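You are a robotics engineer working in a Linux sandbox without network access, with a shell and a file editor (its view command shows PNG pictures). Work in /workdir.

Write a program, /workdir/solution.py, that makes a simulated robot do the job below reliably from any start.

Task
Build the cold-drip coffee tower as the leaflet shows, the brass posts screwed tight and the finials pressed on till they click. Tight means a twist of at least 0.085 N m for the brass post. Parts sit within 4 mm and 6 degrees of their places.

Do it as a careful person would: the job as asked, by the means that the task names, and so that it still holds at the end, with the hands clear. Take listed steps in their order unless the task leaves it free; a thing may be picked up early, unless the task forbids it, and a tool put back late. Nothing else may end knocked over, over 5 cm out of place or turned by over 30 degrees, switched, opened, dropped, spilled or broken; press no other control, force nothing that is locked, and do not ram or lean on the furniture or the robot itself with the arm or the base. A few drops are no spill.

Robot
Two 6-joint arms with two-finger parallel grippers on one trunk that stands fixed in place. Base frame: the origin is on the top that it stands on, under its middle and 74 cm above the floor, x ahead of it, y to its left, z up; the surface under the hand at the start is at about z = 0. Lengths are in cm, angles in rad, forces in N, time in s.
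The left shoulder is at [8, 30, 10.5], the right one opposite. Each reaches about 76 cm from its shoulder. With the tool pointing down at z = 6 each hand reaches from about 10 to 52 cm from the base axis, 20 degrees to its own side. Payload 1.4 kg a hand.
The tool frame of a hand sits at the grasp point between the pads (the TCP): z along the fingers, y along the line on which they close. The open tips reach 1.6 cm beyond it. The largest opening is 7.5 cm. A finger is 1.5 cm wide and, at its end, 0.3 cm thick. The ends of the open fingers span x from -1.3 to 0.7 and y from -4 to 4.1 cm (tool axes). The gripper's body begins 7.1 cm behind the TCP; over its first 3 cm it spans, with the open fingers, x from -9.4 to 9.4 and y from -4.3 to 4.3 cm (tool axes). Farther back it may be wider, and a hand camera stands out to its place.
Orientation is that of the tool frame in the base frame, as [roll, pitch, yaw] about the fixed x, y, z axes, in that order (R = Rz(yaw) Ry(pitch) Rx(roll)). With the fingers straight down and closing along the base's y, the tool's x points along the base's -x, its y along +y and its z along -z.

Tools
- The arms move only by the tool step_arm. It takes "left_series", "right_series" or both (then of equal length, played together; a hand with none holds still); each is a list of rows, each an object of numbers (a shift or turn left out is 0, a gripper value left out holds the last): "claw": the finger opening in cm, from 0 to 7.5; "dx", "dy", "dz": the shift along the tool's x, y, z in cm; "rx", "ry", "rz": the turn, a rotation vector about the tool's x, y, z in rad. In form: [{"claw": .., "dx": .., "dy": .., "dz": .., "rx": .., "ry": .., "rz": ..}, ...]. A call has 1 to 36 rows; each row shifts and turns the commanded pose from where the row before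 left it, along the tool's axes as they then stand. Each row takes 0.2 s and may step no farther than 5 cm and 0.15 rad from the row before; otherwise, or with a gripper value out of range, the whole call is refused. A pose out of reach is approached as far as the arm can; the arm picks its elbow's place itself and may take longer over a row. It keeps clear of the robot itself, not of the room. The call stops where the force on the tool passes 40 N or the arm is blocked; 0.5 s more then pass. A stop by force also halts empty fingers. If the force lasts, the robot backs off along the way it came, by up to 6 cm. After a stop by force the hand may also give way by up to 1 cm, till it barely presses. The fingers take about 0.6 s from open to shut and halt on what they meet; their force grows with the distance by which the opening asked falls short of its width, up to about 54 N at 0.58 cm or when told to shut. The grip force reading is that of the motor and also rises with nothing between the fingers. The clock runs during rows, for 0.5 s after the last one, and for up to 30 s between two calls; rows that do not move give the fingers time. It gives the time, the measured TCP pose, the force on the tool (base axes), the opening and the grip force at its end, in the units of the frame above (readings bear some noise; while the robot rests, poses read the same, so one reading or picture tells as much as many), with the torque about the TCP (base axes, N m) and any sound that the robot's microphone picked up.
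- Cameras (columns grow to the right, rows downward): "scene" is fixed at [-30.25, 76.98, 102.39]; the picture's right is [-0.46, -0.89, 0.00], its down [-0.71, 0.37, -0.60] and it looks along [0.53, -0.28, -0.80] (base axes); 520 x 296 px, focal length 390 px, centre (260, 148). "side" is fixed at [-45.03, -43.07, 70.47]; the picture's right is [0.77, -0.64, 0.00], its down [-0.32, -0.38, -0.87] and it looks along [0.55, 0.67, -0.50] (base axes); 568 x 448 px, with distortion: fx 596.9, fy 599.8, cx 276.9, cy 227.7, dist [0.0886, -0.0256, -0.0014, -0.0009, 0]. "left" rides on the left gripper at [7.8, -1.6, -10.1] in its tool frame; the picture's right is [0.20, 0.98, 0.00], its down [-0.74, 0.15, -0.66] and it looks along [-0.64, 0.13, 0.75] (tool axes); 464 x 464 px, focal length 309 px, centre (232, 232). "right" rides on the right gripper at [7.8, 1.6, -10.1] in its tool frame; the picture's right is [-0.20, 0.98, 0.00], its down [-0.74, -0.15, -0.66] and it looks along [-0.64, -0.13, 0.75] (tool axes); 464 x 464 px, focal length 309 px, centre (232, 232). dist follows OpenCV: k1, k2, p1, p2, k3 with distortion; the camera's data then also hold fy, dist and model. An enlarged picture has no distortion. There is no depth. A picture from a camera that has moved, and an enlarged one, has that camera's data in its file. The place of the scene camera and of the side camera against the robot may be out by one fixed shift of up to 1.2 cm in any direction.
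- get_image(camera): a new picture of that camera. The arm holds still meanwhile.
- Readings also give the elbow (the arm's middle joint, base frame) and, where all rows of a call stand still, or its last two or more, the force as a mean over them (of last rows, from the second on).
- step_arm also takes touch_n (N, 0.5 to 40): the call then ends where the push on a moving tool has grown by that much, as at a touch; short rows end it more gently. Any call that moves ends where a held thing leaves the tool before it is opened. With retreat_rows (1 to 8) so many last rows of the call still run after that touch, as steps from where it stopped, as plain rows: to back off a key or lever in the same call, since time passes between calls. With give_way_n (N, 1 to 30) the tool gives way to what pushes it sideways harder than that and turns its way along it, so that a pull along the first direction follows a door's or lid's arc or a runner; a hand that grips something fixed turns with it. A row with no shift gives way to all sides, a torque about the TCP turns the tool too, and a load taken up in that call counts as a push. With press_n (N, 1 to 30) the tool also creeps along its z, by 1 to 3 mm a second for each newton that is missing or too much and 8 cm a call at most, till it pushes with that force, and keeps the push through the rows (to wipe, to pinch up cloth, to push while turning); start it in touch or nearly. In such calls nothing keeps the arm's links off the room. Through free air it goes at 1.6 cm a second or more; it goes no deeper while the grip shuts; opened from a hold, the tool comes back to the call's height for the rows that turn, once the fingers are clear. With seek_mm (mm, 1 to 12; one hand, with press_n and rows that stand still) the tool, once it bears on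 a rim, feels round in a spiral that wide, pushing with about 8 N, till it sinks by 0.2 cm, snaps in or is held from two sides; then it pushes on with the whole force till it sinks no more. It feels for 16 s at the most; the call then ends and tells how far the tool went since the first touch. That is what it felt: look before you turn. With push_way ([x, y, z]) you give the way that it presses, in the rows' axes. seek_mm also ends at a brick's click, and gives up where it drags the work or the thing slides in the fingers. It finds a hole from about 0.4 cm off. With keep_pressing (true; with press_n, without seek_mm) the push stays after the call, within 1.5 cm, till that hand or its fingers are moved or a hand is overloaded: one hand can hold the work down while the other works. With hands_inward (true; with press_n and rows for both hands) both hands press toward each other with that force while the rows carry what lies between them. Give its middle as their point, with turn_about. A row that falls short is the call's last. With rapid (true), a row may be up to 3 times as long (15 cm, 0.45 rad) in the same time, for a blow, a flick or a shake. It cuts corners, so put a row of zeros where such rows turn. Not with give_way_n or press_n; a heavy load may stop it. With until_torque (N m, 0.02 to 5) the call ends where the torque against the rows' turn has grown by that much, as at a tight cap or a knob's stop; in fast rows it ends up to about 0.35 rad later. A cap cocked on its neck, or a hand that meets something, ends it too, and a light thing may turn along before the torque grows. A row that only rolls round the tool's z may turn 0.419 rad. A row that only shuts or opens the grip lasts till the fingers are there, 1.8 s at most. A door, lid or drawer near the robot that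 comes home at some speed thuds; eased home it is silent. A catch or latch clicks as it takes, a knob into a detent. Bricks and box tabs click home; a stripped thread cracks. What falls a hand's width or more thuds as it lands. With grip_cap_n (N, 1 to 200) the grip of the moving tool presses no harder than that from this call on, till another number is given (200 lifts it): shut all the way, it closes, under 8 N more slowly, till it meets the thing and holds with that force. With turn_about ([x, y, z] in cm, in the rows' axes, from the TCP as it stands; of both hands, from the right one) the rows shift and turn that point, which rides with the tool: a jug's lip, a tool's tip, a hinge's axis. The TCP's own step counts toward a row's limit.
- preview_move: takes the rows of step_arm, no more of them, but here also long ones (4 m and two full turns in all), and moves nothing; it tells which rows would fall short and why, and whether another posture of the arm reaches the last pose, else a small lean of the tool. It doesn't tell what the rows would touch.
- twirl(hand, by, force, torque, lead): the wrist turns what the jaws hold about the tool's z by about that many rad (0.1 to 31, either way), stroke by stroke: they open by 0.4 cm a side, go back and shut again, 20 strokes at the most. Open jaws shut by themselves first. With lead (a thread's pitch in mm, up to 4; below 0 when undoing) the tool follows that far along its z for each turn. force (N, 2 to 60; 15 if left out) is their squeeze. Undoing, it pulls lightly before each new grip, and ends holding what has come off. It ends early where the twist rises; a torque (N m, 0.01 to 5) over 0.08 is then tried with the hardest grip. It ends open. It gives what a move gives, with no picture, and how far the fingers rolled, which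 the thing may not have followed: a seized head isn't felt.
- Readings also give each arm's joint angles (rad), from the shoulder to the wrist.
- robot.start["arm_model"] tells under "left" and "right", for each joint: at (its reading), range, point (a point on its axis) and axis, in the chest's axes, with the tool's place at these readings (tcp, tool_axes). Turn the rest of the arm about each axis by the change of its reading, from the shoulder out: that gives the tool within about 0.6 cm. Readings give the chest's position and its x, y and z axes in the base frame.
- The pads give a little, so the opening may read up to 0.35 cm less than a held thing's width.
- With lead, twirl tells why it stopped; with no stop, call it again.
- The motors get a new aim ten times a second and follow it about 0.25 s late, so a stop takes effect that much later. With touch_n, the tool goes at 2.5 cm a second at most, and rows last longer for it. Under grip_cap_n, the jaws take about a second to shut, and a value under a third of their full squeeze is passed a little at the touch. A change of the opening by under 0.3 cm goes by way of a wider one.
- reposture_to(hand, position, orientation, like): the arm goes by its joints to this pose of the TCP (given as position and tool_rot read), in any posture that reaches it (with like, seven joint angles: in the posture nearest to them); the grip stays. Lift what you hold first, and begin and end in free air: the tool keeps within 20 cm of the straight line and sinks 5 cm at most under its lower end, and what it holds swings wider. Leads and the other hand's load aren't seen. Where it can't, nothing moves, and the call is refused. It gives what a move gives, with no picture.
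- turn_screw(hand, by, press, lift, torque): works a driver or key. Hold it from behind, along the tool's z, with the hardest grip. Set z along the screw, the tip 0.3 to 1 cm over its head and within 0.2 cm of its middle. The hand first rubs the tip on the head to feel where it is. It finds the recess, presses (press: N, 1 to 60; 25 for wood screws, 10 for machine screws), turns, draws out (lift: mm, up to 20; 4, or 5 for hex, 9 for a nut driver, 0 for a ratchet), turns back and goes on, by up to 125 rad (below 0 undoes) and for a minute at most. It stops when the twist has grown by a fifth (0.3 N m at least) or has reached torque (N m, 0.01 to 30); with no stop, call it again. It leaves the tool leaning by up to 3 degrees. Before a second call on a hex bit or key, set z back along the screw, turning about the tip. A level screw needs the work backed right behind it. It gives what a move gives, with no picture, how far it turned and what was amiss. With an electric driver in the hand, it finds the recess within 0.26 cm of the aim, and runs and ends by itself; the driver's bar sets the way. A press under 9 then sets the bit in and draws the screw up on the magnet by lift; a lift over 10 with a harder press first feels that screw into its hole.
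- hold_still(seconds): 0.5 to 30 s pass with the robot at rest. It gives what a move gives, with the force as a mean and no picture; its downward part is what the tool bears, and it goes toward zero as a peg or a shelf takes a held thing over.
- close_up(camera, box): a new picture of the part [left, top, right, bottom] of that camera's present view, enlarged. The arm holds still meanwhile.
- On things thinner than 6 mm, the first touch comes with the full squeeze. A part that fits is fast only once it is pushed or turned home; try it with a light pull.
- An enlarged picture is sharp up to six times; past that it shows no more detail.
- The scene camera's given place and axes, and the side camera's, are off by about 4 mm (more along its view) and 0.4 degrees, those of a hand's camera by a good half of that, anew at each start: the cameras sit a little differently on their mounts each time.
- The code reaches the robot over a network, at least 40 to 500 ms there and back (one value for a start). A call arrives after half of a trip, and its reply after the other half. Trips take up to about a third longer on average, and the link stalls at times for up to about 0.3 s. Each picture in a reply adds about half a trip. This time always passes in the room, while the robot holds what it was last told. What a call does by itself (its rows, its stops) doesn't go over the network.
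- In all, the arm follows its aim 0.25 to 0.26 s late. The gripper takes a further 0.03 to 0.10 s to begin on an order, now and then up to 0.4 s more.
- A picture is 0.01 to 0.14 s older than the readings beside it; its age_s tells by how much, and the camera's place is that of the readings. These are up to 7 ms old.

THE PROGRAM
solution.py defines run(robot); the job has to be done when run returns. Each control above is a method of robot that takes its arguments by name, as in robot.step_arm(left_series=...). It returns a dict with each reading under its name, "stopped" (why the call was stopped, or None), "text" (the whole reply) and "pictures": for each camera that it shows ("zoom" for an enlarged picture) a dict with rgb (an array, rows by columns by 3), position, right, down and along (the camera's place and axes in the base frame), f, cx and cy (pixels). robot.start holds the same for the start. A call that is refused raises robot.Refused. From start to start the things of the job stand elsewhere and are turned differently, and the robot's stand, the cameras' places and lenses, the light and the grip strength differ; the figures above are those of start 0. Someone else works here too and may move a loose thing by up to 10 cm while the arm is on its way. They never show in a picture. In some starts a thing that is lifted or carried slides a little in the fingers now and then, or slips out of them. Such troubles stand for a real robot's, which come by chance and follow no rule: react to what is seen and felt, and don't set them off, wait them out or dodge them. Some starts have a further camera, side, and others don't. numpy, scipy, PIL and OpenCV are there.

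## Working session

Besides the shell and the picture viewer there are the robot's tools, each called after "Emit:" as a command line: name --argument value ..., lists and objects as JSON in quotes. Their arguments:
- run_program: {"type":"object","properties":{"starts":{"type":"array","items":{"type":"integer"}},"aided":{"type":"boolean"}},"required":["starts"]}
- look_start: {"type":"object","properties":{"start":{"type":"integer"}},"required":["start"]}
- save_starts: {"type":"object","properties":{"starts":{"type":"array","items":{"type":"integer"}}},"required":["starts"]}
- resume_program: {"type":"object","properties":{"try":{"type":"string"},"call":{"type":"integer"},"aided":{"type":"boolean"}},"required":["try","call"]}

Start 0 reads:
time_s: 0.0
left_position: [39.98, 29.68, 13.29]
left_tool_rot: [-3.133, 0.009, -3.133]
left_contact_force: [-0.7, 0.2, -0.1]
left_wrist_torque: [-0.03, -0.02, -0.02]
left_width: 7.5
left_finger_force: 0.0
left_joint angles: [0.003, 0.435, 0.0, 1.26, 1.438, 1.562, 0.012]
left_elbow: [19.05, 30.08, 34.59]
right_position: [39.95, -29.66, 13.02]
right_tool_rot: [3.135, 0.007, 3.133]
right_contact_force: [-1.2, 0.8, 0.4]
right_wrist_torque: [-0.03, 0.0, 0.02]
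right_width: 7.52
right_finger_force: 0.1
right_joint angles: [0.003, 0.435, 0.0, 1.271, 1.429, 1.564, 0.014]
right_elbow: [18.89, -29.98, 34.54]
chest position: [0.0, 0.01, 10.51]
chest axes: [[1.0, 0.0, 0.0], [0.0, 1.0, 0.0], [0.0, 0.0, 1.0]]
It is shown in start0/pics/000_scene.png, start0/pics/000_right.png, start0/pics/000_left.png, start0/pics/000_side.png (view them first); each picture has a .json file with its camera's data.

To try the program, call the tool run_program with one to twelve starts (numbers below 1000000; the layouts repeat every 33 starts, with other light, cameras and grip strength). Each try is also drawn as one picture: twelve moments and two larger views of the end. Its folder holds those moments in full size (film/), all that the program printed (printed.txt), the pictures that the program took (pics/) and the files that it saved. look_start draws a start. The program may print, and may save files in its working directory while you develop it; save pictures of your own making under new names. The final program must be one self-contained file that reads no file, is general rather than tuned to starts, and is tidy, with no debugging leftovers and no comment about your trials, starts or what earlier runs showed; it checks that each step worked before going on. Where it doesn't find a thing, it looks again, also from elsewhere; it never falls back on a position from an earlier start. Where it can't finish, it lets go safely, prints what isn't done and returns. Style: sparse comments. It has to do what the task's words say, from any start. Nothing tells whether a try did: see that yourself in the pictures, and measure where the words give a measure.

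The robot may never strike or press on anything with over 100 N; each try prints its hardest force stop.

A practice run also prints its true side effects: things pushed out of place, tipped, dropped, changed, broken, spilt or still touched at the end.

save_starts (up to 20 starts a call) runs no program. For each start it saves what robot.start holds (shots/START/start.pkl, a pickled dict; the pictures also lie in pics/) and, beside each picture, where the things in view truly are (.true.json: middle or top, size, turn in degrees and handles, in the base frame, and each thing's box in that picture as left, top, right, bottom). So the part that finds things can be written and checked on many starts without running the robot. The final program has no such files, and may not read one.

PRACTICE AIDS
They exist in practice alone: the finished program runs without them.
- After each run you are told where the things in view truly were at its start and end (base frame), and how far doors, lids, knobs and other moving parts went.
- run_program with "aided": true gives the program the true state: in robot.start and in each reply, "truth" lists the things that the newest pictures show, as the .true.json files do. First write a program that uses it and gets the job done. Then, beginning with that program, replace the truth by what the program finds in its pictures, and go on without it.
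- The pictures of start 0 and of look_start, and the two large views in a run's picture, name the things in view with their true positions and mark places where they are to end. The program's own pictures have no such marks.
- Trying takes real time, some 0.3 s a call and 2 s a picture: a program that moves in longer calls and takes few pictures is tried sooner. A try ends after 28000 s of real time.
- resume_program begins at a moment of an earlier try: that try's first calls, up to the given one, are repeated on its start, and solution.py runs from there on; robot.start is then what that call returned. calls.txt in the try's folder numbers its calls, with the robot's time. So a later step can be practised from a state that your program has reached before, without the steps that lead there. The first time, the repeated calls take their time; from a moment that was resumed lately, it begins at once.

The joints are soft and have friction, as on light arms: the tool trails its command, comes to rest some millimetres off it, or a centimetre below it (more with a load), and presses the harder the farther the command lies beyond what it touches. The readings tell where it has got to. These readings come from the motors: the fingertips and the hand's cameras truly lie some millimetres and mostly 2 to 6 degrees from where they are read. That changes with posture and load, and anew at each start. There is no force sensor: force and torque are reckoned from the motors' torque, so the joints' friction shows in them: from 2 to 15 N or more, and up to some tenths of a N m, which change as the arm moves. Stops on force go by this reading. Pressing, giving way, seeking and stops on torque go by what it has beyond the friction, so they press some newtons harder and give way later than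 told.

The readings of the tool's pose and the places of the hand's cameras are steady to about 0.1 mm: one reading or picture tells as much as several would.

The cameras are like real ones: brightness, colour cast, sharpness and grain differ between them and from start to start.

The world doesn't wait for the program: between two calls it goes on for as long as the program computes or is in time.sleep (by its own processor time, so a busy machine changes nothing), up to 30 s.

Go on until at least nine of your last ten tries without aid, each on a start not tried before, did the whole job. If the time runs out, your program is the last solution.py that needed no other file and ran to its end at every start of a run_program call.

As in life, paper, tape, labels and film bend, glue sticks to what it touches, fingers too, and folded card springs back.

```bash
cd /workdir; ls -laR . | head -60; nproc; free -g; python3 -c "import numpy, scipy, cv2, PIL; print(numpy.__version__, scipy.__version__, cv2.__version__, PIL.__version__)"; python3 --version
```

```text
.:
total 16
drwxr-xr-x  4 agent agent 4096 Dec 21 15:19 .
drwxr-xr-x 22 root  root  4096 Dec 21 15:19 ..
drwxr-xr-x  2 agent agent 4096 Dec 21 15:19 pics
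drwxr-xr-x  3 agent agent 4096 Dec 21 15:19 start0

./pics:
total 8
drwxr-xr-x 2 agent agent 4096 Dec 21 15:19 .
drwxr-xr-x 4 agent agent 4096 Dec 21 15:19 ..

./start0:
total 12
drwxr-xr-x 3 agent agent 4096 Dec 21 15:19 .
drwxr-xr-x 4 agent agent 4096 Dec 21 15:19 ..
drwxr-xr-x 2 agent agent 4096 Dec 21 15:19 pics

./start0/pics:
total 1024
drwxr-xr-x 2 agent agent   4096 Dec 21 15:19 .
drwxr-xr-x 3 agent agent   4096 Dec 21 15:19 ..
-rw-r--r-- 1 agent agent    194 Jan  1  1970 000_left.json
-rw-r--r-- 1 agent agent 223758 Jan  1  1970 000_left.png
-rw-r--r-- 1 agent agent    197 Jan  1  1970 000_right.json
-rw-r--r-- 1 agent agent 233042 Jan  1  1970 000_right.png
-rw-r--r-- 1 agent agent    197 Jan  1  1970 000_scene.json
-rw-r--r-- 1 agent agent 238873 Jan  1  1970 000_scene.png
-rw-r--r-- 1 agent agent    277 Jan  1  1970 000_side.json
-rw-r--r-- 1 agent agent 321078 Jan  1  1970 000_side.png
2
               total        used        free      shared  buff/cache   available
Mem:               3           0           3           0           0           3
Swap:              0           0           0
2.3.5 1.16.1 4.12.0 12.3.0
Python 3.13.15
```

View /workdir/start0/pics/000_scene.png

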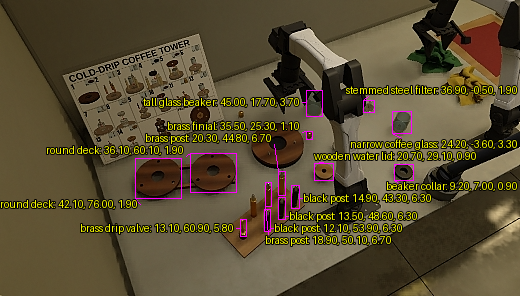

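View /workdir/start0/pics/000_right.png

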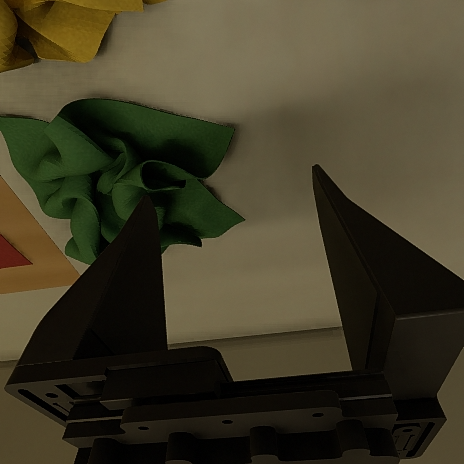

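View /workdir/start0/pics/000_left.png

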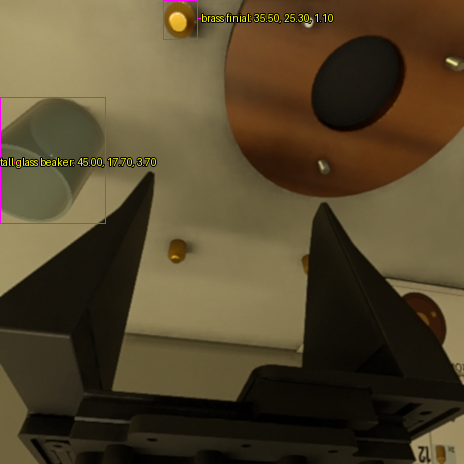

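View /workdir/start0/pics/000_side.png

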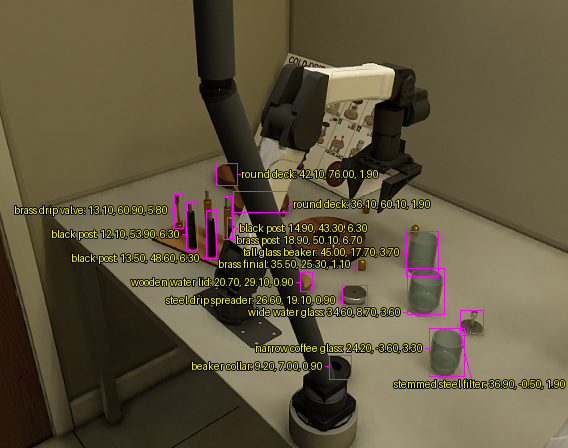

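Emit:
save_starts --starts '[0,1,2,3,4,5,6,7,8,9,10,11,12,13,14,15,16,17,18,19]'

```text
shots/0: start.pkl, pics/000_scene.true.json, pics/000_right.true.json, pics/000_left.true.json, pics/000_side.true.json
shots/1: start.pkl, pics/000_scene.true.json, pics/000_right.true.json, pics/000_left.true.json, pics/000_side.true.json
shots/2: start.pkl, pics/000_scene.true.json, pics/000_right.true.json, pics/000_left.true.json, pics/000_side.true.json
shots/3: start.pkl, pics/000_scene.true.json, pics/000_right.true.json, pics/000_left.true.json, pics/000_side.true.json
shots/4: start.pkl, pics/000_scene.true.json, pics/000_right.true.json, pics/000_left.true.json, pics/000_side.true.json
shots/5: start.pkl, pics/000_scene.true.json, pics/000_right.true.json, pics/000_left.true.json, pics/000_side.true.json
shots/6: start.pkl, pics/000_scene.true.json, pics/000_right.true.json, pics/000_left.true.json, pics/000_side.true.json
shots/7: start.pkl, pics/000_scene.true.json, pics/000_right.true.json, pics/000_left.true.json, pics/000_side.true.json
shots/8: start.pkl, pics/000_scene.true.json, pics/000_right.true.json, pics/000_left.true.json, pics/000_side.true.json
shots/9: start.pkl, pics/000_scene.true.json, pics/000_right.true.json, pics/000_left.true.json, pics/000_side.true.json
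start 10: the simulator could not run this start; take another
shots/11: start.pkl, pics/000_scene.true.json, pics/000_right.true.json, pics/000_left.true.json, pics/000_side.true.json
shots/12: start.pkl, pics/000_scene.true.json, pics/000_right.true.json, pics/000_left.true.json, pics/000_side.true.json
shots/13: start.pkl, pics/000_scene.true.json, pics/000_right.true.json, pics/000_left.true.json, pics/000_side.true.json
shots/14: start.pkl, pics/000_scene.true.json, pics/000_right.true.json, pics/000_left.true.json, pics/000_side.true.json
shots/15: start.pkl, pics/000_scene.true.json, pics/000_right.true.json, pics/000_left.true.json, pics/000_side.true.json
shots/16: start.pkl, pics/000_scene.true.json, pics/000_right.true.json, pics/000_left.true.json, pics/000_side.true.json
shots/17: start.pkl, pics/000_scene.true.json, pics/000_right.true.json, pics/000_left.true.json, pics/000_side.true.json
shots/18: start.pkl, pics/000_scene.true.json, pics/000_right.true.json, pics/000_left.true.json, pics/000_side.true.json
shots/19: start.pkl, pics/000_scene.true.json, pics/000_right.true.json, pics/000_left.true.json, pics/000_side.true.json
```

```bash
cd /workdir; cat start0/pics/*.json; ls -R shots | head -40
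```

```text
{"position": [32.07, 28.13, 23.31], "right": [-0.212, 0.9773, -0.0098], "down": [0.7304, 0.1651, 0.6628], "along": [0.6493, 0.1333, -0.7487], "f": 309.4, "cx": 232.0, "cy": 232.0, "age_s": 0.02}{"position": [32.06, -28.03, 23.03], "right": [0.2112, 0.9774, 0.0096], "down": [0.7317, -0.1646, 0.6615], "along": [0.6481, -0.1327, -0.7499], "f": 309.4, "cx": 232.0, "cy": 232.0, "age_s": 0.039}{"position": [-30.25, 76.98, 102.39], "right": [-0.4649, -0.8854, 0.0], "down": [-0.7104, 0.373, -0.5969], "along": [0.5285, -0.2775, -0.8023], "f": 389.9, "cx": 260.0, "cy": 148.0, "age_s": 0.017}{"position": [-45.03, -43.07, 70.47], "right": [0.7693, -0.6389, 0.0], "down": [-0.3188, -0.3838, -0.8666], "along": [0.5537, 0.6667, -0.4989], "f": 596.9, "cx": 276.9, "cy": 227.7, "fy": 599.8, "dist": [0.0886, -0.0256, -0.0014, -0.0009, 0], "model": "radial", "age_s": 0.022}shots:
0
1
11
12
13
14
15
16
17
18
19
2
3
4
5
6
7
8
9

shots/0:
pics
start.pkl

shots/0/pics:
000_left.json
000_left.png
000_left.true.json
000_right.json
000_right.png
000_right.true.json
000_scene.json
000_scene.png
000_scene.true.json
000_side.json
000_side.png
000_side.true.json

shots/1:
```

```bash
cd /workdir; for f in shots/0/pics/*.true.json; do echo $f; cat $f; echo; done; python3 -c "
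import pickle
d=pickle.load(open('shots/0/start.pkl','rb'))
for k,v in d.items():
    if k!='pictures': print(k, repr(v)[:3000])
for k,v in d['pictures'].items(): print(k, {a:(b if a!='rgb' else b.shape) for a,b in v.items()})
"
```

```text
shots/0/pics/000_left.true.json
{"time_s": 0.0, "things": [{"name": "tall glass beaker", "centre": [45.0, 17.7, 3.7], "size": [5.6, 5.6, 7.4], "yaw": -52.0, "tilt": 0, "foot_top_z": [0.0, 7.4], "box": [0, 97, 105, 223]}, {"name": "beaker collar", "centre": [9.2, 7.0, 0.9], "size": [5.6, 5.6, 1.7], "yaw": -1.0, "tilt": 0, "foot_top_z": [0.0, 1.7]}, {"name": "narrow coffee glass", "centre": [24.2, -3.6, 3.3], "size": [4.8, 4.8, 6.6], "yaw": 74.0, "tilt": 0, "foot_top_z": [0.0, 6.6]}, {"name": "stemmed steel filter", "centre": [36.9, -0.5, 1.9], "size": [4.0, 4.0, 3.7], "yaw": -89.0, "tilt": 0, "foot_top_z": [0.0, 3.7]}, {"name": "steel drip spreader", "centre": [26.6, 19.1, 0.9], "size": [4.8, 4.8, 1.7], "yaw": -132.0, "tilt": 0, "foot_top_z": [0.0, 1.7]}, {"name": "wide water glass", "centre": [34.6, 8.7, 3.6], "size": [5.8, 5.8, 7.2], "yaw": -28.0, "tilt": 0, "foot_top_z": [0.0, 7.2]}, {"name": "wooden water lid", "centre": [20.7, 29.1, 0.9], "size": [5.8, 5.8, 1.7], "yaw": 51.0, "tilt": 0, "foot_top_z": [0.0, 1.7]}, {"name": "brass drip valve", "centre": [13.1, 60.9, 5.8], "size": [1.8, 1.8, 9.4], "yaw": -75.0, "tilt": 0, "foot_top_z": [1.1, 10.5]}, {"name": "round deck", "centre": [36.1, 60.1, 1.9], "size": [14.0, 14.0, 1.0], "yaw": -111.0, "tilt": 0, "foot_top_z": [1.4, 2.4]}, {"name": "round deck", "centre": [42.1, 76.0, 1.9], "size": [14.0, 14.0, 1.0], "yaw": -111.0, "tilt": 0, "foot_top_z": [1.4, 2.4]}, {"name": "black post", "centre": [14.9, 43.3, 6.3], "size": [1.7, 1.7, 11.0], "yaw": -75.0, "tilt": 0, "foot_top_z": [0.8, 11.8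]}, {"name": "black post", "centre": [13.5, 48.6, 6.3], "size": [1.7, 1.7, 11.0], "yaw": -75.0, "tilt": 0, "foot_top_z": [0.8, 11.8]}, {"name": "black post", "centre": [12.1, 53.9, 6.3], "size": [1.7, 1.7, 11.0], "yaw": -75.0, "tilt": 0, "foot_top_z": [0.8, 11.8]}, {"name": "brass post", "centre": [20.3, 44.8, 6.7], "size": [1.7, 1.7, 11.8], "yaw": -75.0, "tilt": 0, "foot_top_z": [0.8, 12.6]}, {"name": "brass finial", "centre": [35.5, 25.3, 1.1], "size": [1.8, 1.8, 2.2], "yaw": -102.0, "tilt": 0, "foot_top_z": [0.0, 2.2], "box": [163, 0, 197, 39]}, {"name": "brass post", "centre": [18.9, 50.1, 6.7], "size": [1.7, 1.7, 11.8], "yaw": -75.0, "tilt": 0, "foot_top_z": [0.8, 12.6]}]}
shots/0/pics/000_right.true.json
{"time_s": 0.0, "things": [{"name": "tall glass beaker", "centre": [45.0, 17.7, 3.7], "size": [5.6, 5.6, 7.4], "yaw": -52.0, "tilt": 0, "foot_top_z": [0.0, 7.4]}, {"name": "beaker collar", "centre": [9.2, 7.0, 0.9], "size": [5.6, 5.6, 1.7], "yaw": -1.0, "tilt": 0, "foot_top_z": [0.0, 1.7]}, {"name": "narrow coffee glass", "centre": [24.2, -3.6, 3.3], "size": [4.8, 4.8, 6.6], "yaw": 74.0, "tilt": 0, "foot_top_z": [0.0, 6.6]}, {"name": "stemmed steel filter", "centre": [36.9, -0.5, 1.9], "size": [4.0, 4.0, 3.7], "yaw": -89.0, "tilt": 0, "foot_top_z": [0.0, 3.7]}, {"name": "steel drip spreader", "centre": [26.6, 19.1, 0.9], "size": [4.8, 4.8, 1.7], "yaw": -132.0, "tilt": 0, "foot_top_z": [0.0, 1.7]}, {"name": "wide water glass", "centre": [34.6, 8.7, 3.6], "size": [5.8, 5.8, 7.2], "yaw": -28.0, "tilt": 0, "foot_top_z": [0.0, 7.2]}, {"name": "wooden water lid", "centre": [20.7, 29.1, 0.9], "size": [5.8, 5.8, 1.7], "yaw": 51.0, "tilt": 0, "foot_top_z": [0.0, 1.7]}, {"name": "brass drip valve", "centre": [13.1, 60.9, 5.8], "size": [1.8, 1.8, 9.4], "yaw": -75.0, "tilt": 0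, "foot_top_z": [1.1, 10.5]}, {"name": "round deck", "centre": [36.1, 60.1, 1.9], "size": [14.0, 14.0, 1.0], "yaw": -111.0, "tilt": 0, "foot_top_z": [1.4, 2.4]}, {"name": "round deck", "centre": [42.1, 76.0, 1.9], "size": [14.0, 14.0, 1.0], "yaw": -111.0, "tilt": 0, "foot_top_z": [1.4, 2.4]}, {"name": "black post", "centre": [14.9, 43.3, 6.3], "size": [1.7, 1.7, 11.0], "yaw": -75.0, "tilt": 0, "foot_top_z": [0.8, 11.8]}, {"name": "black post", "centre": [13.5, 48.6, 6.3], "size": [1.7, 1.7, 11.0], "yaw": -75.0, "tilt": 0, "foot_top_z": [0.8, 11.8]}, {"name": "black post", "centre": [12.1, 53.9, 6.3], "size": [1.7, 1.7, 11.0], "yaw": -75.0, "tilt": 0, "foot_top_z": [0.8, 11.8]}, {"name": "brass post", "centre": [20.3, 44.8, 6.7], "size": [1.7, 1.7, 11.8], "yaw": -75.0, "tilt": 0, "foot_top_z": [0.8, 12.6]}, {"name": "brass finial", "centre": [35.5, 25.3, 1.1], "size": [1.8, 1.8, 2.2], "yaw": -102.0, "tilt": 0, "foot_top_z": [0.0, 2.2]}, {"name": "brass post", "centre": [18.9, 50.1, 6.7], "size": [1.7, 1.7, 11.8], "yaw": -75.0, "tilt": 0, "foot_top_z": [0.8, 12.6]}]}
shots/0/pics/000_scene.true.json
{"time_s": 0.0, "things": [{"name": "tall glass beaker", "centre": [45.0, 17.7, 3.7], "size": [5.6, 5.6, 7.4], "yaw": -52.0, "tilt": 0, "foot_top_z": [0.0, 7.4], "box": [306, 90, 322, 116]}, {"name": "beaker collar", "centre": [9.2, 7.0, 0.9], "size": [5.6, 5.6, 1.7], "yaw": -1.0, "tilt": 0, "foot_top_z": [0.0, 1.7], "box": [394, 164, 413, 180]}, {"name": "narrow coffee glass", "centre": [24.2, -3.6, 3.3], "size": [4.8, 4.8, 6.6], "yaw": 74.0, "tilt": 0, "foot_top_z": [0.0, 6.6], "box": [392, 111, 411, 133]}, {"name": "stemmed steel filter", "centre": [36.9, -0.5, 1.9], "size": [4.0, 4.0, 3.7], "yaw": -89.0, "tilt": 0, "foot_top_z": [0.0, 3.7], "box": [363, 100, 374, 112]}, {"name":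 "steel drip spreader", "centre": [26.6, 19.1, 0.9], "size": [4.8, 4.8, 1.7], "yaw": -132.0, "tilt": 0, "foot_top_z": [0.0, 1.7]}, {"name": "wide water glass", "centre": [34.6, 8.7, 3.6], "size": [5.8, 5.8, 7.2], "yaw": -28.0, "tilt": 0, "foot_top_z": [0.0, 7.2]}, {"name": "wooden water lid", "centre": [20.7, 29.1, 0.9], "size": [5.8, 5.8, 1.7], "yaw": 51.0, "tilt": 0, "foot_top_z": [0.0, 1.7], "box": [314, 163, 333, 180]}, {"name": "brass drip valve", "centre": [13.1, 60.9, 5.8], "size": [1.8, 1.8, 9.4], "yaw": -75.0, "tilt": 0, "foot_top_z": [1.1, 10.5], "box": [240, 219, 246, 236]}, {"name": "round deck", "centre": [36.1, 60.1, 1.9], "size": [14.0, 14.0, 1.0], "yaw": -111.0, "tilt": 0, "foot_top_z": [1.4, 2.4], "box": [190, 153, 236, 192]}, {"name": "round deck", "centre": [42.1, 76.0, 1.9], "size": [14.0, 14.0, 1.0], "yaw": -111.0, "tilt": 0, "foot_top_z": [1.4, 2.4], "box": [135, 158, 181, 198]}, {"name": "black post", "centre": [14.9, 43.3, 6.3], "size": [1.7, 1.7, 11.0], "yaw": -75.0, "tilt": 0, "foot_top_z": [0.8, 11.8], "box": [291, 185, 299, 208]}, {"name": "black post", "centre": [13.5, 48.6, 6.3], "size": [1.7, 1.7, 11.0], "yaw": -75.0, "tilt": 0, "foot_top_z": [0.8, 11.8], "box": [278, 197, 285, 219]}, {"name": "black post", "centre": [12.1, 53.9, 6.3], "size": [1.7, 1.7, 11.0], "yaw": -75.0, "tilt": 0, "foot_top_z": [0.8, 11.8], "box": [264, 209, 270, 231]}, {"name": "brass post", "centre": [20.3, 44.8, 6.7], "size": [1.7, 1.7, 11.8], "yaw": -75.0, "tilt": 0, "foot_top_z": [0.8, 12.6], "box": [278, 171, 285, 195]}, {"name": "brass finial", "centre": [35.5, 25.3, 1.1], "size": [1.8, 1.8, 2.2], "yaw": -102.0, "tilt": 0, "foot_top_z": [0.0, 2.2], "box": [306, 131, 312, 139]}, {"name": "brass post", "centre": [18.9, 50.1, 6.7], "size": [1.7, 1.7, 11.8], "yaw":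 -75.0, "tilt": 0, "foot_top_z": [0.8, 12.6], "box": [265, 182, 271, 206]}]}
shots/0/pics/000_side.true.json
{"time_s": 0.0, "things": [{"name": "tall glass beaker", "centre": [45.0, 17.7, 3.7], "size": [5.6, 5.6, 7.4], "yaw": -52.0, "tilt": 0, "foot_top_z": [0.0, 7.4], "box": [406, 231, 438, 276]}, {"name": "beaker collar", "centre": [9.2, 7.0, 0.9], "size": [5.6, 5.6, 1.7], "yaw": -1.0, "tilt": 0, "foot_top_z": [0.0, 1.7], "box": [329, 355, 351, 379]}, {"name": "narrow coffee glass", "centre": [24.2, -3.6, 3.3], "size": [4.8, 4.8, 6.6], "yaw": 74.0, "tilt": 0, "foot_top_z": [0.0, 6.6], "box": [429, 328, 464, 376]}, {"name": "stemmed steel filter", "centre": [36.9, -0.5, 1.9], "size": [4.0, 4.0, 3.7], "yaw": -89.0, "tilt": 0, "foot_top_z": [0.0, 3.7], "box": [460, 310, 483, 335]}, {"name": "steel drip spreader", "centre": [26.6, 19.1, 0.9], "size": [4.8, 4.8, 1.7], "yaw": -132.0, "tilt": 0, "foot_top_z": [0.0, 1.7], "box": [342, 285, 367, 305]}, {"name": "wide water glass", "centre": [34.6, 8.7, 3.6], "size": [5.8, 5.8, 7.2], "yaw": -28.0, "tilt": 0, "foot_top_z": [0.0, 7.2], "box": [407, 268, 444, 314]}, {"name": "wooden water lid", "centre": [20.7, 29.1, 0.9], "size": [5.8, 5.8, 1.7], "yaw": 51.0, "tilt": 0, "foot_top_z": [0.0, 1.7], "box": [300, 272, 312, 291]}, {"name": "brass drip valve", "centre": [13.1, 60.9, 5.8], "size": [1.8, 1.8, 9.4], "yaw": -75.0, "tilt": 0, "foot_top_z": [1.1, 10.5], "box": [174, 194, 183, 228]}, {"name": "round deck", "centre": [36.1, 60.1, 1.9], "size": [14.0, 14.0, 1.0], "yaw": -111.0, "tilt": 0, "foot_top_z": [1.4, 2.4], "box": [233, 191, 289, 212]}, {"name": "round deck", "centre": [42.1, 76.0, 1.9], "size": [14.0, 14.0, 1.0], "yaw": -111.0, "tilt": 0, "foot_top_z": [1.4, 2.4], "box": [216, 163, 237, 185]}, {"name": "black post", "centre":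 [14.9, 43.3, 6.3], "size": [1.7, 1.7, 11.0], "yaw": -75.0, "tilt": 0, "foot_top_z": [0.8, 11.8], "box": [227, 217, 235, 238]}, {"name": "black post", "centre": [13.5, 48.6, 6.3], "size": [1.7, 1.7, 11.0], "yaw": -75.0, "tilt": 0, "foot_top_z": [0.8, 11.8], "box": [206, 210, 216, 258]}, {"name": "black post", "centre": [12.1, 53.9, 6.3], "size": [1.7, 1.7, 11.0], "yaw": -75.0, "tilt": 0, "foot_top_z": [0.8, 11.8], "box": [186, 202, 197, 250]}, {"name": "brass post", "centre": [20.3, 44.8, 6.7], "size": [1.7, 1.7, 11.8], "yaw": -75.0, "tilt": 0, "foot_top_z": [0.8, 12.6]}, {"name": "brass finial", "centre": [35.5, 25.3, 1.1], "size": [1.8, 1.8, 2.2], "yaw": -102.0, "tilt": 0, "foot_top_z": [0.0, 2.2], "box": [357, 259, 367, 271]}, {"name": "brass post", "centre": [18.9, 50.1, 6.7], "size": [1.7, 1.7, 11.8], "yaw": -75.0, "tilt": 0, "foot_top_z": [0.8, 12.6], "box": [223, 196, 232, 239]}]}
stopped None
text 'time_s: 0.0\nleft_position: [39.98, 29.68, 13.29]\nleft_tool_rot: [-3.133, 0.009, -3.133]\nleft_contact_force: [-0.7, 0.2, -0.1]\nleft_wrist_torque: [-0.03, -0.02, -0.02]\nleft_width: 7.5\nleft_finger_force: 0.0\nleft_joint angles: [0.003, 0.435, 0.0, 1.26, 1.438, 1.562, 0.012]\nleft_elbow: [19.05, 30.08, 34.59]\nright_position: [39.95, -29.66, 13.02]\nright_tool_rot: [3.135, 0.007, 3.133]\nright_contact_force: [-1.2, 0.8, 0.4]\nright_wrist_torque: [-0.03, 0.0, 0.02]\nright_width: 7.52\nright_finger_force: 0.1\nright_joint angles: [0.003, 0.435, 0.0, 1.271, 1.429, 1.564, 0.014]\nright_elbow: [18.89, -29.98, 34.54]\nchest position: [0.0, 0.01, 10.51]\nchest axes: [[1.0, 0.0, 0.0], [0.0, 1.0, 0.0], [0.0, 0.0, 1.0]]'
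time_s 0.0
left_position [39.98, 29.68, 13.29]
left_tool_rot [-3.133, 0.009, -3.133]
left_contact_force [-0.7, 0.2, -0.1]
left_wrist_torque [-0.03, -0.02, -0.02]
left_width 7.5
left_finger_force 0.0
left_joint angles [0.003, 0.435, 0.0, 1.26, 1.438, 1.562, 0.012]
left_elbow [19.05, 30.08, 34.59]
right_position [39.95, -29.66, 13.02]
right_tool_rot [3.135, 0.007, 3.133]
right_contact_force [-1.2, 0.8, 0.4]
right_wrist_torque [-0.03, 0.0, 0.02]
right_width 7.52
right_finger_force 0.1
right_joint angles [0.003, 0.435, 0.0, 1.271, 1.429, 1.564, 0.014]
right_elbow [18.89, -29.98, 34.54]
chest position [0.0, 0.01, 10.51]
chest axes [[1.0, 0.0, 0.0], [0.0, 1.0, 0.0], [0.0, 0.0, 1.0]]
arm_model {'left': {'at': [0.00436, 0.43476, 0.0, 1.26048, 1.43745, 1.56259, 0.01292], 'range': [[-2.58309, 3.01942], [-1.53589, 2.05949], [0.0, 0.0], [0.03491, 3.05433], [-1.53589, 1.53589], [0.03491, 3.10669], [-2.05949, 2.05949]], 'point': [[6.0, 30.0, -4.09], [8.0, 29.99, 0.0], [8.0, 29.99, 0.0], [19.12, 29.94, 23.95], [44.17, 29.83, 26.86], [48.19, 29.82, 19.5], [44.27, 29.81, 15.93]], 'axis': [[0.0, 0.0, -1.0], [0.0043, 1.0, 0.0], [0.0, 0.0, 0.0], [0.0043, 1.0, 0.0], [0.0043, 1.0, 0.0], [1.0, -0.0043, 0.009], [-0.0089, 0.0083, 0.9999]], 'slides': [False, False, False, False, False, False, False], 'tcp': [39.99, 29.66, 2.79], 'tool_axes': [[-0.9999, -0.0086, -0.0089], [-0.0086, 0.9999, -0.0084], [0.0089, -0.0083, -0.9999]]}, 'right': {'at': [0.00419, 0.43406, 0.0, 1.2713, 1.42908, 1.56347, 0.01361], 'range': [[-2.58309, 3.01942], [-1.53589, 2.05949], [0.0, 0.0], [0.03491, 3.05433], [-1.53589, 1.53589], [0.03491, 3.10669], [-2.05949, 2.05949]], 'point': [[6.0, -30.0, -4.09], [8.0, -29.99, 0.0], [8.0, -29.99, 0.0], [19.1, -29.94, 23.95], [44.19, -29.84, 26.61], [48.19, -29.82, 19.24], [44.26, -29.81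, 15.68]], 'axis': [[0.0, 0.0, 1.0], [-0.0042, 1.0, 0.0], [0.0, 0.0, 0.0], [-0.0042, 1.0, 0.0], [-0.0042, 1.0, 0.0], [-1.0, -0.0042, -0.007], [0.007, 0.0074, -0.9999]], 'slides': [False, False, False, False, False, False, False], 'tcp': [39.96, -29.67, 2.55], 'tool_axes': [[-0.9999, 0.0094, -0.0069], [0.0093, 0.9999, 0.0075], [0.007, 0.0074, -0.9999]]}}
scene {'position': array([-30.25,  76.98, 102.39]), 'right': array([-0.4649, -0.8854,  0.    ]), 'down': array([-0.7104,  0.373 , -0.5969]), 'along': array([ 0.5285, -0.2775, -0.8023]), 'f': 389.9, 'cx': 260.0, 'cy': 148.0, 'age_s': 0.017, 'rgb': (296, 520, 3)}
right {'position': array([ 32.06, -28.03,  23.03]), 'right': array([0.2112, 0.9774, 0.0096]), 'down': array([ 0.7317, -0.1646,  0.6615]), 'along': array([ 0.6481, -0.1327, -0.7499]), 'f': 309.4, 'cx': 232.0, 'cy': 232.0, 'age_s': 0.039, 'rgb': (464, 464, 3)}
left {'position': array([32.07, 28.13, 23.31]), 'right': array([-0.212 ,  0.9773, -0.0098]), 'down': array([0.7304, 0.1651, 0.6628]), 'along': array([ 0.6493,  0.1333, -0.7487]), 'f': 309.4, 'cx': 232.0, 'cy': 232.0, 'age_s': 0.02, 'rgb': (464, 464, 3)}
side {'position': array([-45.03, -43.07,  70.47]), 'right': array([ 0.7693, -0.6389,  0.    ]), 'down': array([-0.3188, -0.3838, -0.8666]), 'along': array([ 0.5537,  0.6667, -0.4989]), 'f': 596.9, 'cx': 276.9, 'cy': 227.7, 'fy': 599.8, 'dist': array([ 0.0886, -0.0256, -0.0014, -0.0009,  0.    ]), 'model': 'radial', 'age_s': 0.022, 'rgb': (448, 568, 3)}
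```

Emit:
save_starts --starts '[20,21,22,23,24,25,26,27,28,29,30,31,32,43]'

```text
shots/20: start.pkl, pics/000_scene.true.json, pics/000_right.true.json, pics/000_left.true.json, pics/000_side.true.json
shots/21: start.pkl, pics/000_scene.true.json, pics/000_right.true.json, pics/000_left.true.json, pics/000_side.true.json
shots/22: start.pkl, pics/000_scene.true.json, pics/000_right.true.json, pics/000_left.true.json, pics/000_side.true.json
shots/23: start.pkl, pics/000_scene.true.json, pics/000_right.true.json, pics/000_left.true.json, pics/000_side.true.json
shots/24: start.pkl, pics/000_scene.true.json, pics/000_right.true.json, pics/000_left.true.json, pics/000_side.true.json
shots/25: start.pkl, pics/000_scene.true.json, pics/000_right.true.json, pics/000_left.true.json, pics/000_side.true.json
shots/26: start.pkl, pics/000_scene.true.json, pics/000_right.true.json, pics/000_left.true.json, pics/000_side.true.json
shots/27: start.pkl, pics/000_scene.true.json, pics/000_right.true.json, pics/000_left.true.json, pics/000_side.true.json
shots/28: start.pkl, pics/000_scene.true.json, pics/000_right.true.json, pics/000_left.true.json, pics/000_side.true.json
shots/29: start.pkl, pics/000_scene.true.json, pics/000_right.true.json, pics/000_left.true.json, pics/000_side.true.json
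shots/30: start.pkl, pics/000_scene.true.json, pics/000_right.true.json, pics/000_left.true.json, pics/000_side.true.json
shots/31: start.pkl, pics/000_scene.true.json, pics/000_right.true.json, pics/000_left.true.json, pics/000_side.true.json
shots/32: start.pkl, pics/000_scene.true.json, pics/000_right.true.json, pics/000_left.true.json, pics/000_side.true.json
shots/43: start.pkl, pics/000_scene.true.json, pics/000_right.true.json, pics/000_left.true.json, pics/000_side.true.json
```

```bash
cd /workdir; mkdir -p my; cat > my/mont.py <<'E'
import pickle,sys,numpy as np,cv2
from PIL import Image
ids=[i for i in list(range(33))+[43] if i!=10]
ims=[]
for i in ids:
    d=pickle.load(open(f'shots/{i}/start.pkl','rb'))
    print(i,{k:(v['rgb'].shape,np.round(v['position'],0).tolist(),v['f'], v.get('dist')) for k,v in d['pictures'].items()}, d['left_position'],d['right_position'],d['chest position'])
for k in range(0,len(ids),9):
    M=np.zeros((3*400,3*600,3),np.uint8)
    for j,i in enumerate(ids[k:k+9]):
        d=pickle.load(open(f'shots/{i}/start.pkl','rb'))
        im=d['pictures']['scene']['rgb']
        s=min(600/im.shape[1],400/im.shape[0])
        im=cv2.resize(im,None,fx=s,fy=s,interpolation=cv2.INTER_CUBIC)
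        cv2.putText(im,str(i),(5,25),0,0.9,(255,255,0),2)
        M[j//3*400:j//3*400+im.shape[0],j%3*600:j%3*600+im.shape[1]]=im[:400,:600]
    Image.fromarray(M).save(f'my/mont{k//9}.png')
E
python3 my/mont.py
```

```text
0 {'scene': ((296, 520, 3), [-30.0, 77.0, 102.0], 389.9, None), 'right': ((464, 464, 3), [32.0, -28.0, 23.0], 309.4, None), 'left': ((464, 464, 3), [32.0, 28.0, 23.0], 309.4, None), 'side': ((448, 568, 3), [-45.0, -43.0, 70.0], 596.9, array([ 0.0886, -0.0256, -0.0014, -0.0009,  0.    ]))} [39.98, 29.68, 13.29] [39.95, -29.66, 13.02] [0.0, 0.01, 10.51]
1 {'scene': ((296, 520, 3), [-8.0, -49.0, 80.0], 360.0, None), 'right': ((464, 464, 3), [32.0, -28.0, 23.0], 309.4, None), 'left': ((464, 464, 3), [8.0, 52.0, 24.0], 309.4, None), 'side': ((448, 568, 3), [-65.0, -145.0, 139.0], 596.9, array([ 0.0886, -0.0256, -0.0014, -0.0009,  0.    ]))} [16.05, 53.68, 14.08] [39.9, -29.7, 13.07] [-0.01, -0.01, 10.52]
2 {'scene': ((296, 520, 3), [-16.0, -33.0, 95.0], 287.5, None), 'right': ((464, 464, 3), [32.0, -28.0, 23.0], 309.4, None), 'left': ((464, 464, 3), [11.0, 51.0, 23.0], 309.4, None), 'side': ((448, 568, 3), [54.0, -37.0, 95.0], 408.0, array([ 0.0886, -0.0256, -0.0014, -0.0009,  0.    ]))} [18.5, 52.85, 12.95] [39.86, -29.7, 13.09] [-0.0, -0.0, 10.49]
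3 {'scene': ((296, 520, 3), [-13.0, -72.0, 125.0], 363.3, None), 'right': ((464, 464, 3), [32.0, -28.0, 23.0], 309.4, None), 'left': ((464, 464, 3), [32.0, 28.0, 23.0], 309.4, None), 'side': ((448, 568, 3), [45.0, -91.0, 64.0], 492.8, array([ 0.0886, -0.0256, -0.0014, -0.0009,  0.    ]))} [39.92, 29.67, 13.04] [39.94, -29.7, 13.04] [-0.0, -0.01, 10.49]
4 {'scene': ((296, 520, 3), [-4.0, -96.0, 111.0], 406.6, None), 'right': ((464, 464, 3), [32.0, -28.0, 23.0], 309.4, None), 'left': ((464, 464, 3), [32.0, 28.0, 23.0], 309.4, None), 'side': ((448, 568, 3), [-15.0, 6.0, 148.0], 596.9, array([ 0.0886, -0.0256, -0.0014, -0.0009,  0.    ]))} [39.93, 29.63, 13.0] [39.94, -29.7, 13.08] [-0.01, -0.0, 10.5]
5 {'scene': ((296, 520, 3), [-10.0, -62.0, 87.0], 310.3, None), 'right': ((464, 464, 3), [32.0, -28.0, 23.0], 309.4, None), 'left': ((464, 464, 3), [32.0, 28.0, 23.0], 309.4, None), 'side': ((448, 568, 3), [57.0, -62.0, 92.0], 384.1, array([ 0.0886, -0.0256, -0.0014, -0.0009,  0.    ]))} [39.95, 29.65, 13.04] [39.93, -29.7, 13.05] [0.0, -0.01, 10.5]
6 {'scene': ((296, 520, 3), [46.0, -54.0, 86.0], 406.6, None), 'right': ((464, 464, 3), [32.0, -28.0, 23.0], 309.4, None), 'left': ((464, 464, 3), [32.0, 28.0, 23.0], 309.4, None), 'side': ((448, 568, 3), [-17.0, 16.0, 152.0], 596.9, array([ 0.0886, -0.0256, -0.0014, -0.0009,  0.    ]))} [39.95, 29.65, 13.05] [39.92, -29.67, 13.08] [0.0, 0.01, 10.5]
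7 {'scene': ((296, 520, 3), [-13.0, -55.0, 71.0], 399.4, None), 'right': ((464, 464, 3), [32.0, -28.0, 23.0], 309.4, None), 'left': ((464, 464, 3), [-1.0, 55.0, 23.0], 309.4, None), 'side': ((448, 568, 3), [-8.0, 73.0, 105.0], 461.8, array([ 0.0886, -0.0256, -0.0014, -0.0009,  0.    ]))} [6.89, 56.92, 12.69] [39.86, -29.82, 13.12] [0.01, 0.01, 10.49]
8 {'scene': ((296, 520, 3), [49.0, -55.0, 79.0], 370.7, None), 'right': ((464, 464, 3), [32.0, -28.0, 23.0], 309.4, None), 'left': ((464, 464, 3), [32.0, 28.0, 23.0], 309.4, None), 'side': ((448, 568, 3), [-39.0, -103.0, 124.0], 596.9, array([ 0.0886, -0.0256, -0.0014, -0.0009,  0.    ]))} [39.95, 29.64, 13.03] [39.97, -29.7, 13.08] [-0.0, 0.02, 10.51]
9 {'scene': ((296, 520, 3), [52.0, -45.0, 90.0], 361.1, None), 'right': ((464, 464, 3), [32.0, -28.0, 23.0], 309.4, None), 'left': ((464, 464, 3), [32.0, 28.0, 23.0], 309.4, None), 'side': ((448, 568, 3), [5.0, 31.0, 117.0], 418.9, array([ 0.0886, -0.0256, -0.0014, -0.0009,  0.    ]))} [39.99, 29.62, 13.05] [39.96, -29.68, 13.11] [0.0, 0.0, 10.5]
11 {'scene': ((296, 520, 3), [-28.0, -101.0, 99.0], 406.6, None), 'right': ((464, 464, 3), [32.0, -28.0, 23.0], 309.4, None), 'left': ((464, 464, 3), [32.0, 28.0, 22.0], 309.4, None), 'side': ((448, 568, 3), [49.0, -103.0, 113.0], 596.9, array([ 0.0886, -0.0256, -0.0014, -0.0009,  0.    ]))} [39.71, 29.67, 12.33] [39.96, -29.66, 13.06] [-0.0, -0.01, 10.5]
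12 {'scene': ((296, 520, 3), [2.0, -35.0, 94.0], 288.2, None), 'right': ((464, 464, 3), [32.0, -28.0, 23.0], 309.4, None), 'left': ((464, 464, 3), [10.0, 51.0, 23.0], 309.4, None), 'side': ((448, 568, 3), [51.0, -61.0, 122.0], 596.9, array([ 0.0886, -0.0256, -0.0014, -0.0009,  0.    ]))} [17.7, 53.01, 13.07] [39.93, -29.79, 13.12] [0.01, -0.0, 10.5]
13 {'scene': ((296, 520, 3), [-4.0, 81.0, 97.0], 300.9, None), 'right': ((464, 464, 3), [32.0, -28.0, 23.0], 309.4, None), 'left': ((464, 464, 3), [32.0, 28.0, 23.0], 309.4, None), 'side': ((448, 568, 3), [48.0, -49.0, 88.0], 521.1, array([ 0.0886, -0.0256, -0.0014, -0.0009,  0.    ]))} [39.98, 29.64, 13.27] [39.91, -29.67, 13.08] [0.0, -0.01, 10.48]
14 {'scene': ((296, 520, 3), [10.0, -59.0, 72.0], 371.3, None), 'right': ((464, 464, 3), [32.0, -28.0, 23.0], 309.4, None), 'left': ((464, 464, 3), [32.0, 28.0, 22.0], 309.4, None), 'side': ((448, 568, 3), [-53.0, -74.0, 65.0], 596.9, array([ 0.0886, -0.0256, -0.0014, -0.0009,  0.    ]))} [39.91, 29.6, 11.9] [39.97, -29.65, 13.05] [0.01, 0.01, 10.48]
15 {'scene': ((296, 520, 3), [-49.0, -4.0, 68.0], 338.2, None), 'right': ((464, 464, 3), [31.0, -20.0, 23.0], 309.4, None), 'left': ((464, 464, 3), [14.0, 49.0, 23.0], 309.4, None), 'side': ((448, 568, 3), [-112.0, -19.0, 106.0], 596.9, array([ 0.0886, -0.0256, -0.0014, -0.0009,  0.    ]))} [22.1, 50.52, 13.09] [38.89, -21.92, 13.08] [-0.02, 0.01, 10.51]
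16 {'scene': ((296, 520, 3), [23.0, -93.0, 101.0], 406.6, None), 'right': ((464, 464, 3), [32.0, -28.0, 23.0], 309.4, None), 'left': ((464, 464, 3), [32.0, 28.0, 23.0], 309.4, None), 'side': ((448, 568, 3), [-60.0, -71.0, 70.0], 596.9, array([ 0.0886, -0.0256, -0.0014, -0.0009,  0.    ]))} [39.72, 29.69, 13.29] [40.0, -29.66, 13.44] [0.01, 0.01, 10.51]
17 {'scene': ((296, 520, 3), [-28.0, -47.0, 78.0], 406.6, None), 'right': ((464, 464, 3), [32.0, -28.0, 23.0], 309.4, None), 'left': ((464, 464, 3), [32.0, 28.0, 22.0], 309.4, None), 'side': ((448, 568, 3), [-160.0, -171.0, 133.0], 596.9, array([ 0.0886, -0.0256, -0.0014, -0.0009,  0.    ]))} [39.95, 29.65, 11.94] [39.96, -29.71, 13.1] [0.01, -0.01, 10.5]
18 {'scene': ((296, 520, 3), [-42.0, -69.0, 92.0], 406.6, None), 'right': ((464, 464, 3), [32.0, -28.0, 23.0], 309.4, None), 'left': ((464, 464, 3), [8.0, 52.0, 23.0], 309.4, None), 'side': ((448, 568, 3), [-90.0, -127.0, 142.0], 596.9, array([ 0.0886, -0.0256, -0.0014, -0.0009,  0.    ]))} [15.73, 53.67, 12.96] [39.94, -29.69, 13.07] [-0.0, 0.01, 10.48]
19 {'scene': ((296, 520, 3), [-30.0, -87.0, 109.0], 406.6, None), 'right': ((464, 464, 3), [32.0, -28.0, 23.0], 309.4, None), 'left': ((464, 464, 3), [32.0, 28.0, 23.0], 309.4, None), 'side': ((448, 568, 3), [62.0, -71.0, 84.0], 376.0, array([ 0.0886, -0.0256, -0.0014, -0.0009,  0.    ]))} [39.95, 29.61, 12.86] [39.98, -29.67, 13.06] [-0.01, 0.01, 10.49]
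20 {'scene': ((296, 520, 3), [-30.0, -63.0, 113.0], 406.6, None), 'right': ((464, 464, 3), [32.0, -28.0, 23.0], 309.4, None), 'left': ((464, 464, 3), [8.0, 52.0, 23.0], 309.4, None), 'side': ((448, 568, 3), [-77.0, -132.0, 153.0], 596.9, array([ 0.0886, -0.0256, -0.0014, -0.0009,  0.    ]))} [15.93, 53.98, 12.95] [39.94, -29.69, 13.09] [-0.0, 0.01, 10.48]
21 {'scene': ((296, 520, 3), [-12.0, 31.0, 94.0], 334.5, None), 'right': ((464, 464, 3), [32.0, -28.0, 23.0], 309.4, None), 'left': ((464, 464, 3), [32.0, 28.0, 23.0], 309.4, None), 'side': ((448, 568, 3), [3.0, -57.0, 94.0], 394.8, array([ 0.0886, -0.0256, -0.0014, -0.0009,  0.    ]))} [39.99, 29.59, 13.01] [39.94, -29.67, 13.06] [-0.01, -0.01, 10.5]
22 {'scene': ((296, 520, 3), [-18.0, -51.0, 67.0], 364.8, None), 'right': ((464, 464, 3), [32.0, -28.0, 23.0], 309.4, None), 'left': ((464, 464, 3), [11.0, 51.0, 23.0], 309.4, None), 'side': ((448, 568, 3), [-54.0, -105.0, 104.0], 596.9, array([ 0.0886, -0.0256, -0.0014, -0.0009,  0.    ]))} [18.8, 52.41, 12.95] [39.88, -29.71, 13.06] [0.0, 0.0, 10.5]
23 {'scene': ((296, 520, 3), [-31.0, -51.0, 125.0], 406.6, None), 'right': ((464, 464, 3), [32.0, -28.0, 23.0], 309.4, None), 'left': ((464, 464, 3), [8.0, 52.0, 23.0], 309.4, None), 'side': ((448, 568, 3), [52.0, -40.0, 97.0], 485.9, array([ 0.0886, -0.0256, -0.0014, -0.0009,  0.    ]))} [15.71, 53.66, 13.02] [39.9, -29.72, 13.09] [-0.0, -0.01, 10.51]
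24 {'scene': ((296, 520, 3), [-36.0, -41.0, 74.0], 406.6, None), 'right': ((464, 464, 3), [32.0, -28.0, 23.0], 309.4, None), 'left': ((464, 464, 3), [8.0, 52.0, 23.0], 309.4, None), 'side': ((448, 568, 3), [-112.0, -113.0, 142.0], 596.9, array([ 0.0886, -0.0256, -0.0014, -0.0009,  0.    ]))} [15.89, 53.53, 12.94] [39.9, -29.7, 13.07] [-0.01, 0.0, 10.51]
25 {'scene': ((296, 520, 3), [-8.0, -51.0, 86.0], 366.6, None), 'right': ((464, 464, 3), [32.0, -28.0, 23.0], 309.4, None), 'left': ((464, 464, 3), [8.0, 52.0, 23.0], 309.4, None), 'side': ((448, 568, 3), [53.0, -52.0, 86.0], 596.9, array([ 0.0886, -0.0256, -0.0014, -0.0009,  0.    ]))} [15.89, 53.97, 13.05] [39.9, -29.68, 13.08] [-0.01, -0.0, 10.5]
26 {'scene': ((296, 520, 3), [-9.0, -56.0, 95.0], 375.9, None), 'right': ((464, 464, 3), [32.0, -28.0, 23.0], 309.4, None), 'left': ((464, 464, 3), [32.0, 28.0, 23.0], 309.4, None), 'side': ((448, 568, 3), [-61.0, -97.0, 62.0], 596.9, array([ 0.0886, -0.0256, -0.0014, -0.0009,  0.    ]))} [39.96, 29.69, 13.01] [39.96, -29.7, 13.05] [-0.02, 0.01, 10.51]
27 {'scene': ((296, 520, 3), [-21.0, -108.0, 147.0], 406.6, None), 'right': ((464, 464, 3), [32.0, -28.0, 23.0], 309.4, None), 'left': ((464, 464, 3), [32.0, 28.0, 23.0], 309.4, None), 'side': ((448, 568, 3), [-1.0, -65.0, 90.0], 402.3, array([ 0.0886, -0.0256, -0.0014, -0.0009,  0.    ]))} [39.97, 29.63, 13.01] [39.95, -29.67, 13.04] [0.01, 0.01, 10.51]
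28 {'scene': ((296, 520, 3), [49.0, -42.0, 96.0], 340.8, None), 'right': ((464, 464, 3), [32.0, -28.0, 23.0], 309.4, None), 'left': ((464, 464, 3), [8.0, 52.0, 23.0], 309.4, None), 'side': ((448, 568, 3), [8.0, 57.0, 114.0], 427.8, array([ 0.0886, -0.0256, -0.0014, -0.0009,  0.    ]))} [15.85, 54.05, 13.16] [39.99, -29.68, 13.11] [0.0, 0.01, 10.5]
29 {'scene': ((296, 520, 3), [-53.0, -126.0, 111.0], 406.6, None), 'right': ((464, 464, 3), [32.0, -28.0, 23.0], 309.4, None), 'left': ((464, 464, 3), [32.0, 28.0, 23.0], 309.4, None), 'side': ((448, 568, 3), [42.0, -92.0, 65.0], 446.5, array([ 0.0886, -0.0256, -0.0014, -0.0009,  0.    ]))} [40.01, 29.67, 13.25] [39.98, -29.66, 13.06] [0.0, -0.0, 10.49]
30 {'scene': ((296, 520, 3), [-6.0, -26.0, 98.0], 306.0, None), 'right': ((464, 464, 3), [32.0, -28.0, 23.0], 309.4, None), 'left': ((464, 464, 3), [11.0, 51.0, 23.0], 309.4, None), 'side': ((448, 568, 3), [-65.0, -93.0, 110.0], 596.9, array([ 0.0886, -0.0256, -0.0014, -0.0009,  0.    ]))} [18.2, 53.02, 13.04] [39.91, -29.76, 13.08] [0.01, 0.0, 10.51]
31 {'scene': ((296, 520, 3), [-14.0, -38.0, 86.0], 328.3, None), 'right': ((464, 464, 3), [32.0, -28.0, 23.0], 309.4, None), 'left': ((464, 464, 3), [13.0, 50.0, 23.0], 309.4, None), 'side': ((448, 568, 3), [45.0, -114.0, 130.0], 596.9, array([ 0.0886, -0.0256, -0.0014, -0.0009,  0.    ]))} [20.81, 51.62, 13.14] [39.89, -29.68, 13.15] [0.02, -0.02, 10.48]
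32 {'scene': ((296, 520, 3), [-46.0, -77.0, 108.0], 406.6, None), 'right': ((464, 464, 3), [32.0, -28.0, 23.0], 309.4, None), 'left': ((464, 464, 3), [32.0, 28.0, 23.0], 309.4, None), 'side': ((448, 568, 3), [-101.0, -139.0, 148.0], 596.9, array([ 0.0886, -0.0256, -0.0014, -0.0009,  0.    ]))} [39.97, 29.64, 13.2] [39.99, -29.63, 13.07] [-0.01, -0.02, 10.51]
43 {'scene': ((296, 520, 3), [-27.0, -39.0, 87.0], 406.6, None), 'right': ((464, 464, 3), [32.0, -28.0, 23.0], 309.4, None), 'left': ((464, 464, 3), [1.0, 62.0, 23.0], 309.4, None), 'side': ((448, 568, 3), [32.0, -47.0, 97.0], 559.6, array([ 0.0886, -0.0256, -0.0014, -0.0009,  0.    ]))} [8.65, 64.19, 13.05] [39.94, -29.68, 13.1] [-0.01, 0.01, 10.51]
```

Emit:
look_start --start 1

```text
time_s: 0.0
left_position: [16.05, 53.68, 14.08]
left_tool_rot: [-3.14, -0.009, -3.133]
left_contact_force: [0.3, 0.3, 0.4]
left_wrist_torque: [-0.01, 0.0, -0.01]
left_width: 7.5
left_finger_force: 0.1
left_joint angles: [-1.021, 0.026, 0.0, 1.737, 1.382, 1.578, -1.011]
left_elbow: [7.23, 32.24, 36.82]
right_position: [39.9, -29.7, 13.07]
right_tool_rot: [3.136, 0.005, 3.135]
right_contact_force: [0.0, 0.5, 0.5]
right_wrist_torque: [0.0, 0.02, 0.0]
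right_width: 7.5
right_finger_force: 0.1
right_joint angles: [0.005, 0.435, 0.0, 1.271, 1.431, 1.566, 0.01]
right_elbow: [18.97, -29.71, 34.55]
chest position: [-0.01, -0.01, 10.52]
chest axes: [[1.0, 0.0, 0.0], [0.0, 1.0, 0.0], [0.0, 0.0, 1.0]]
pictures: runs/003_start1/pics/000_scene.png, runs/003_start1/pics/000_right.png, runs/003_start1/pics/000_left.png, runs/003_start1/pics/000_side.png
```

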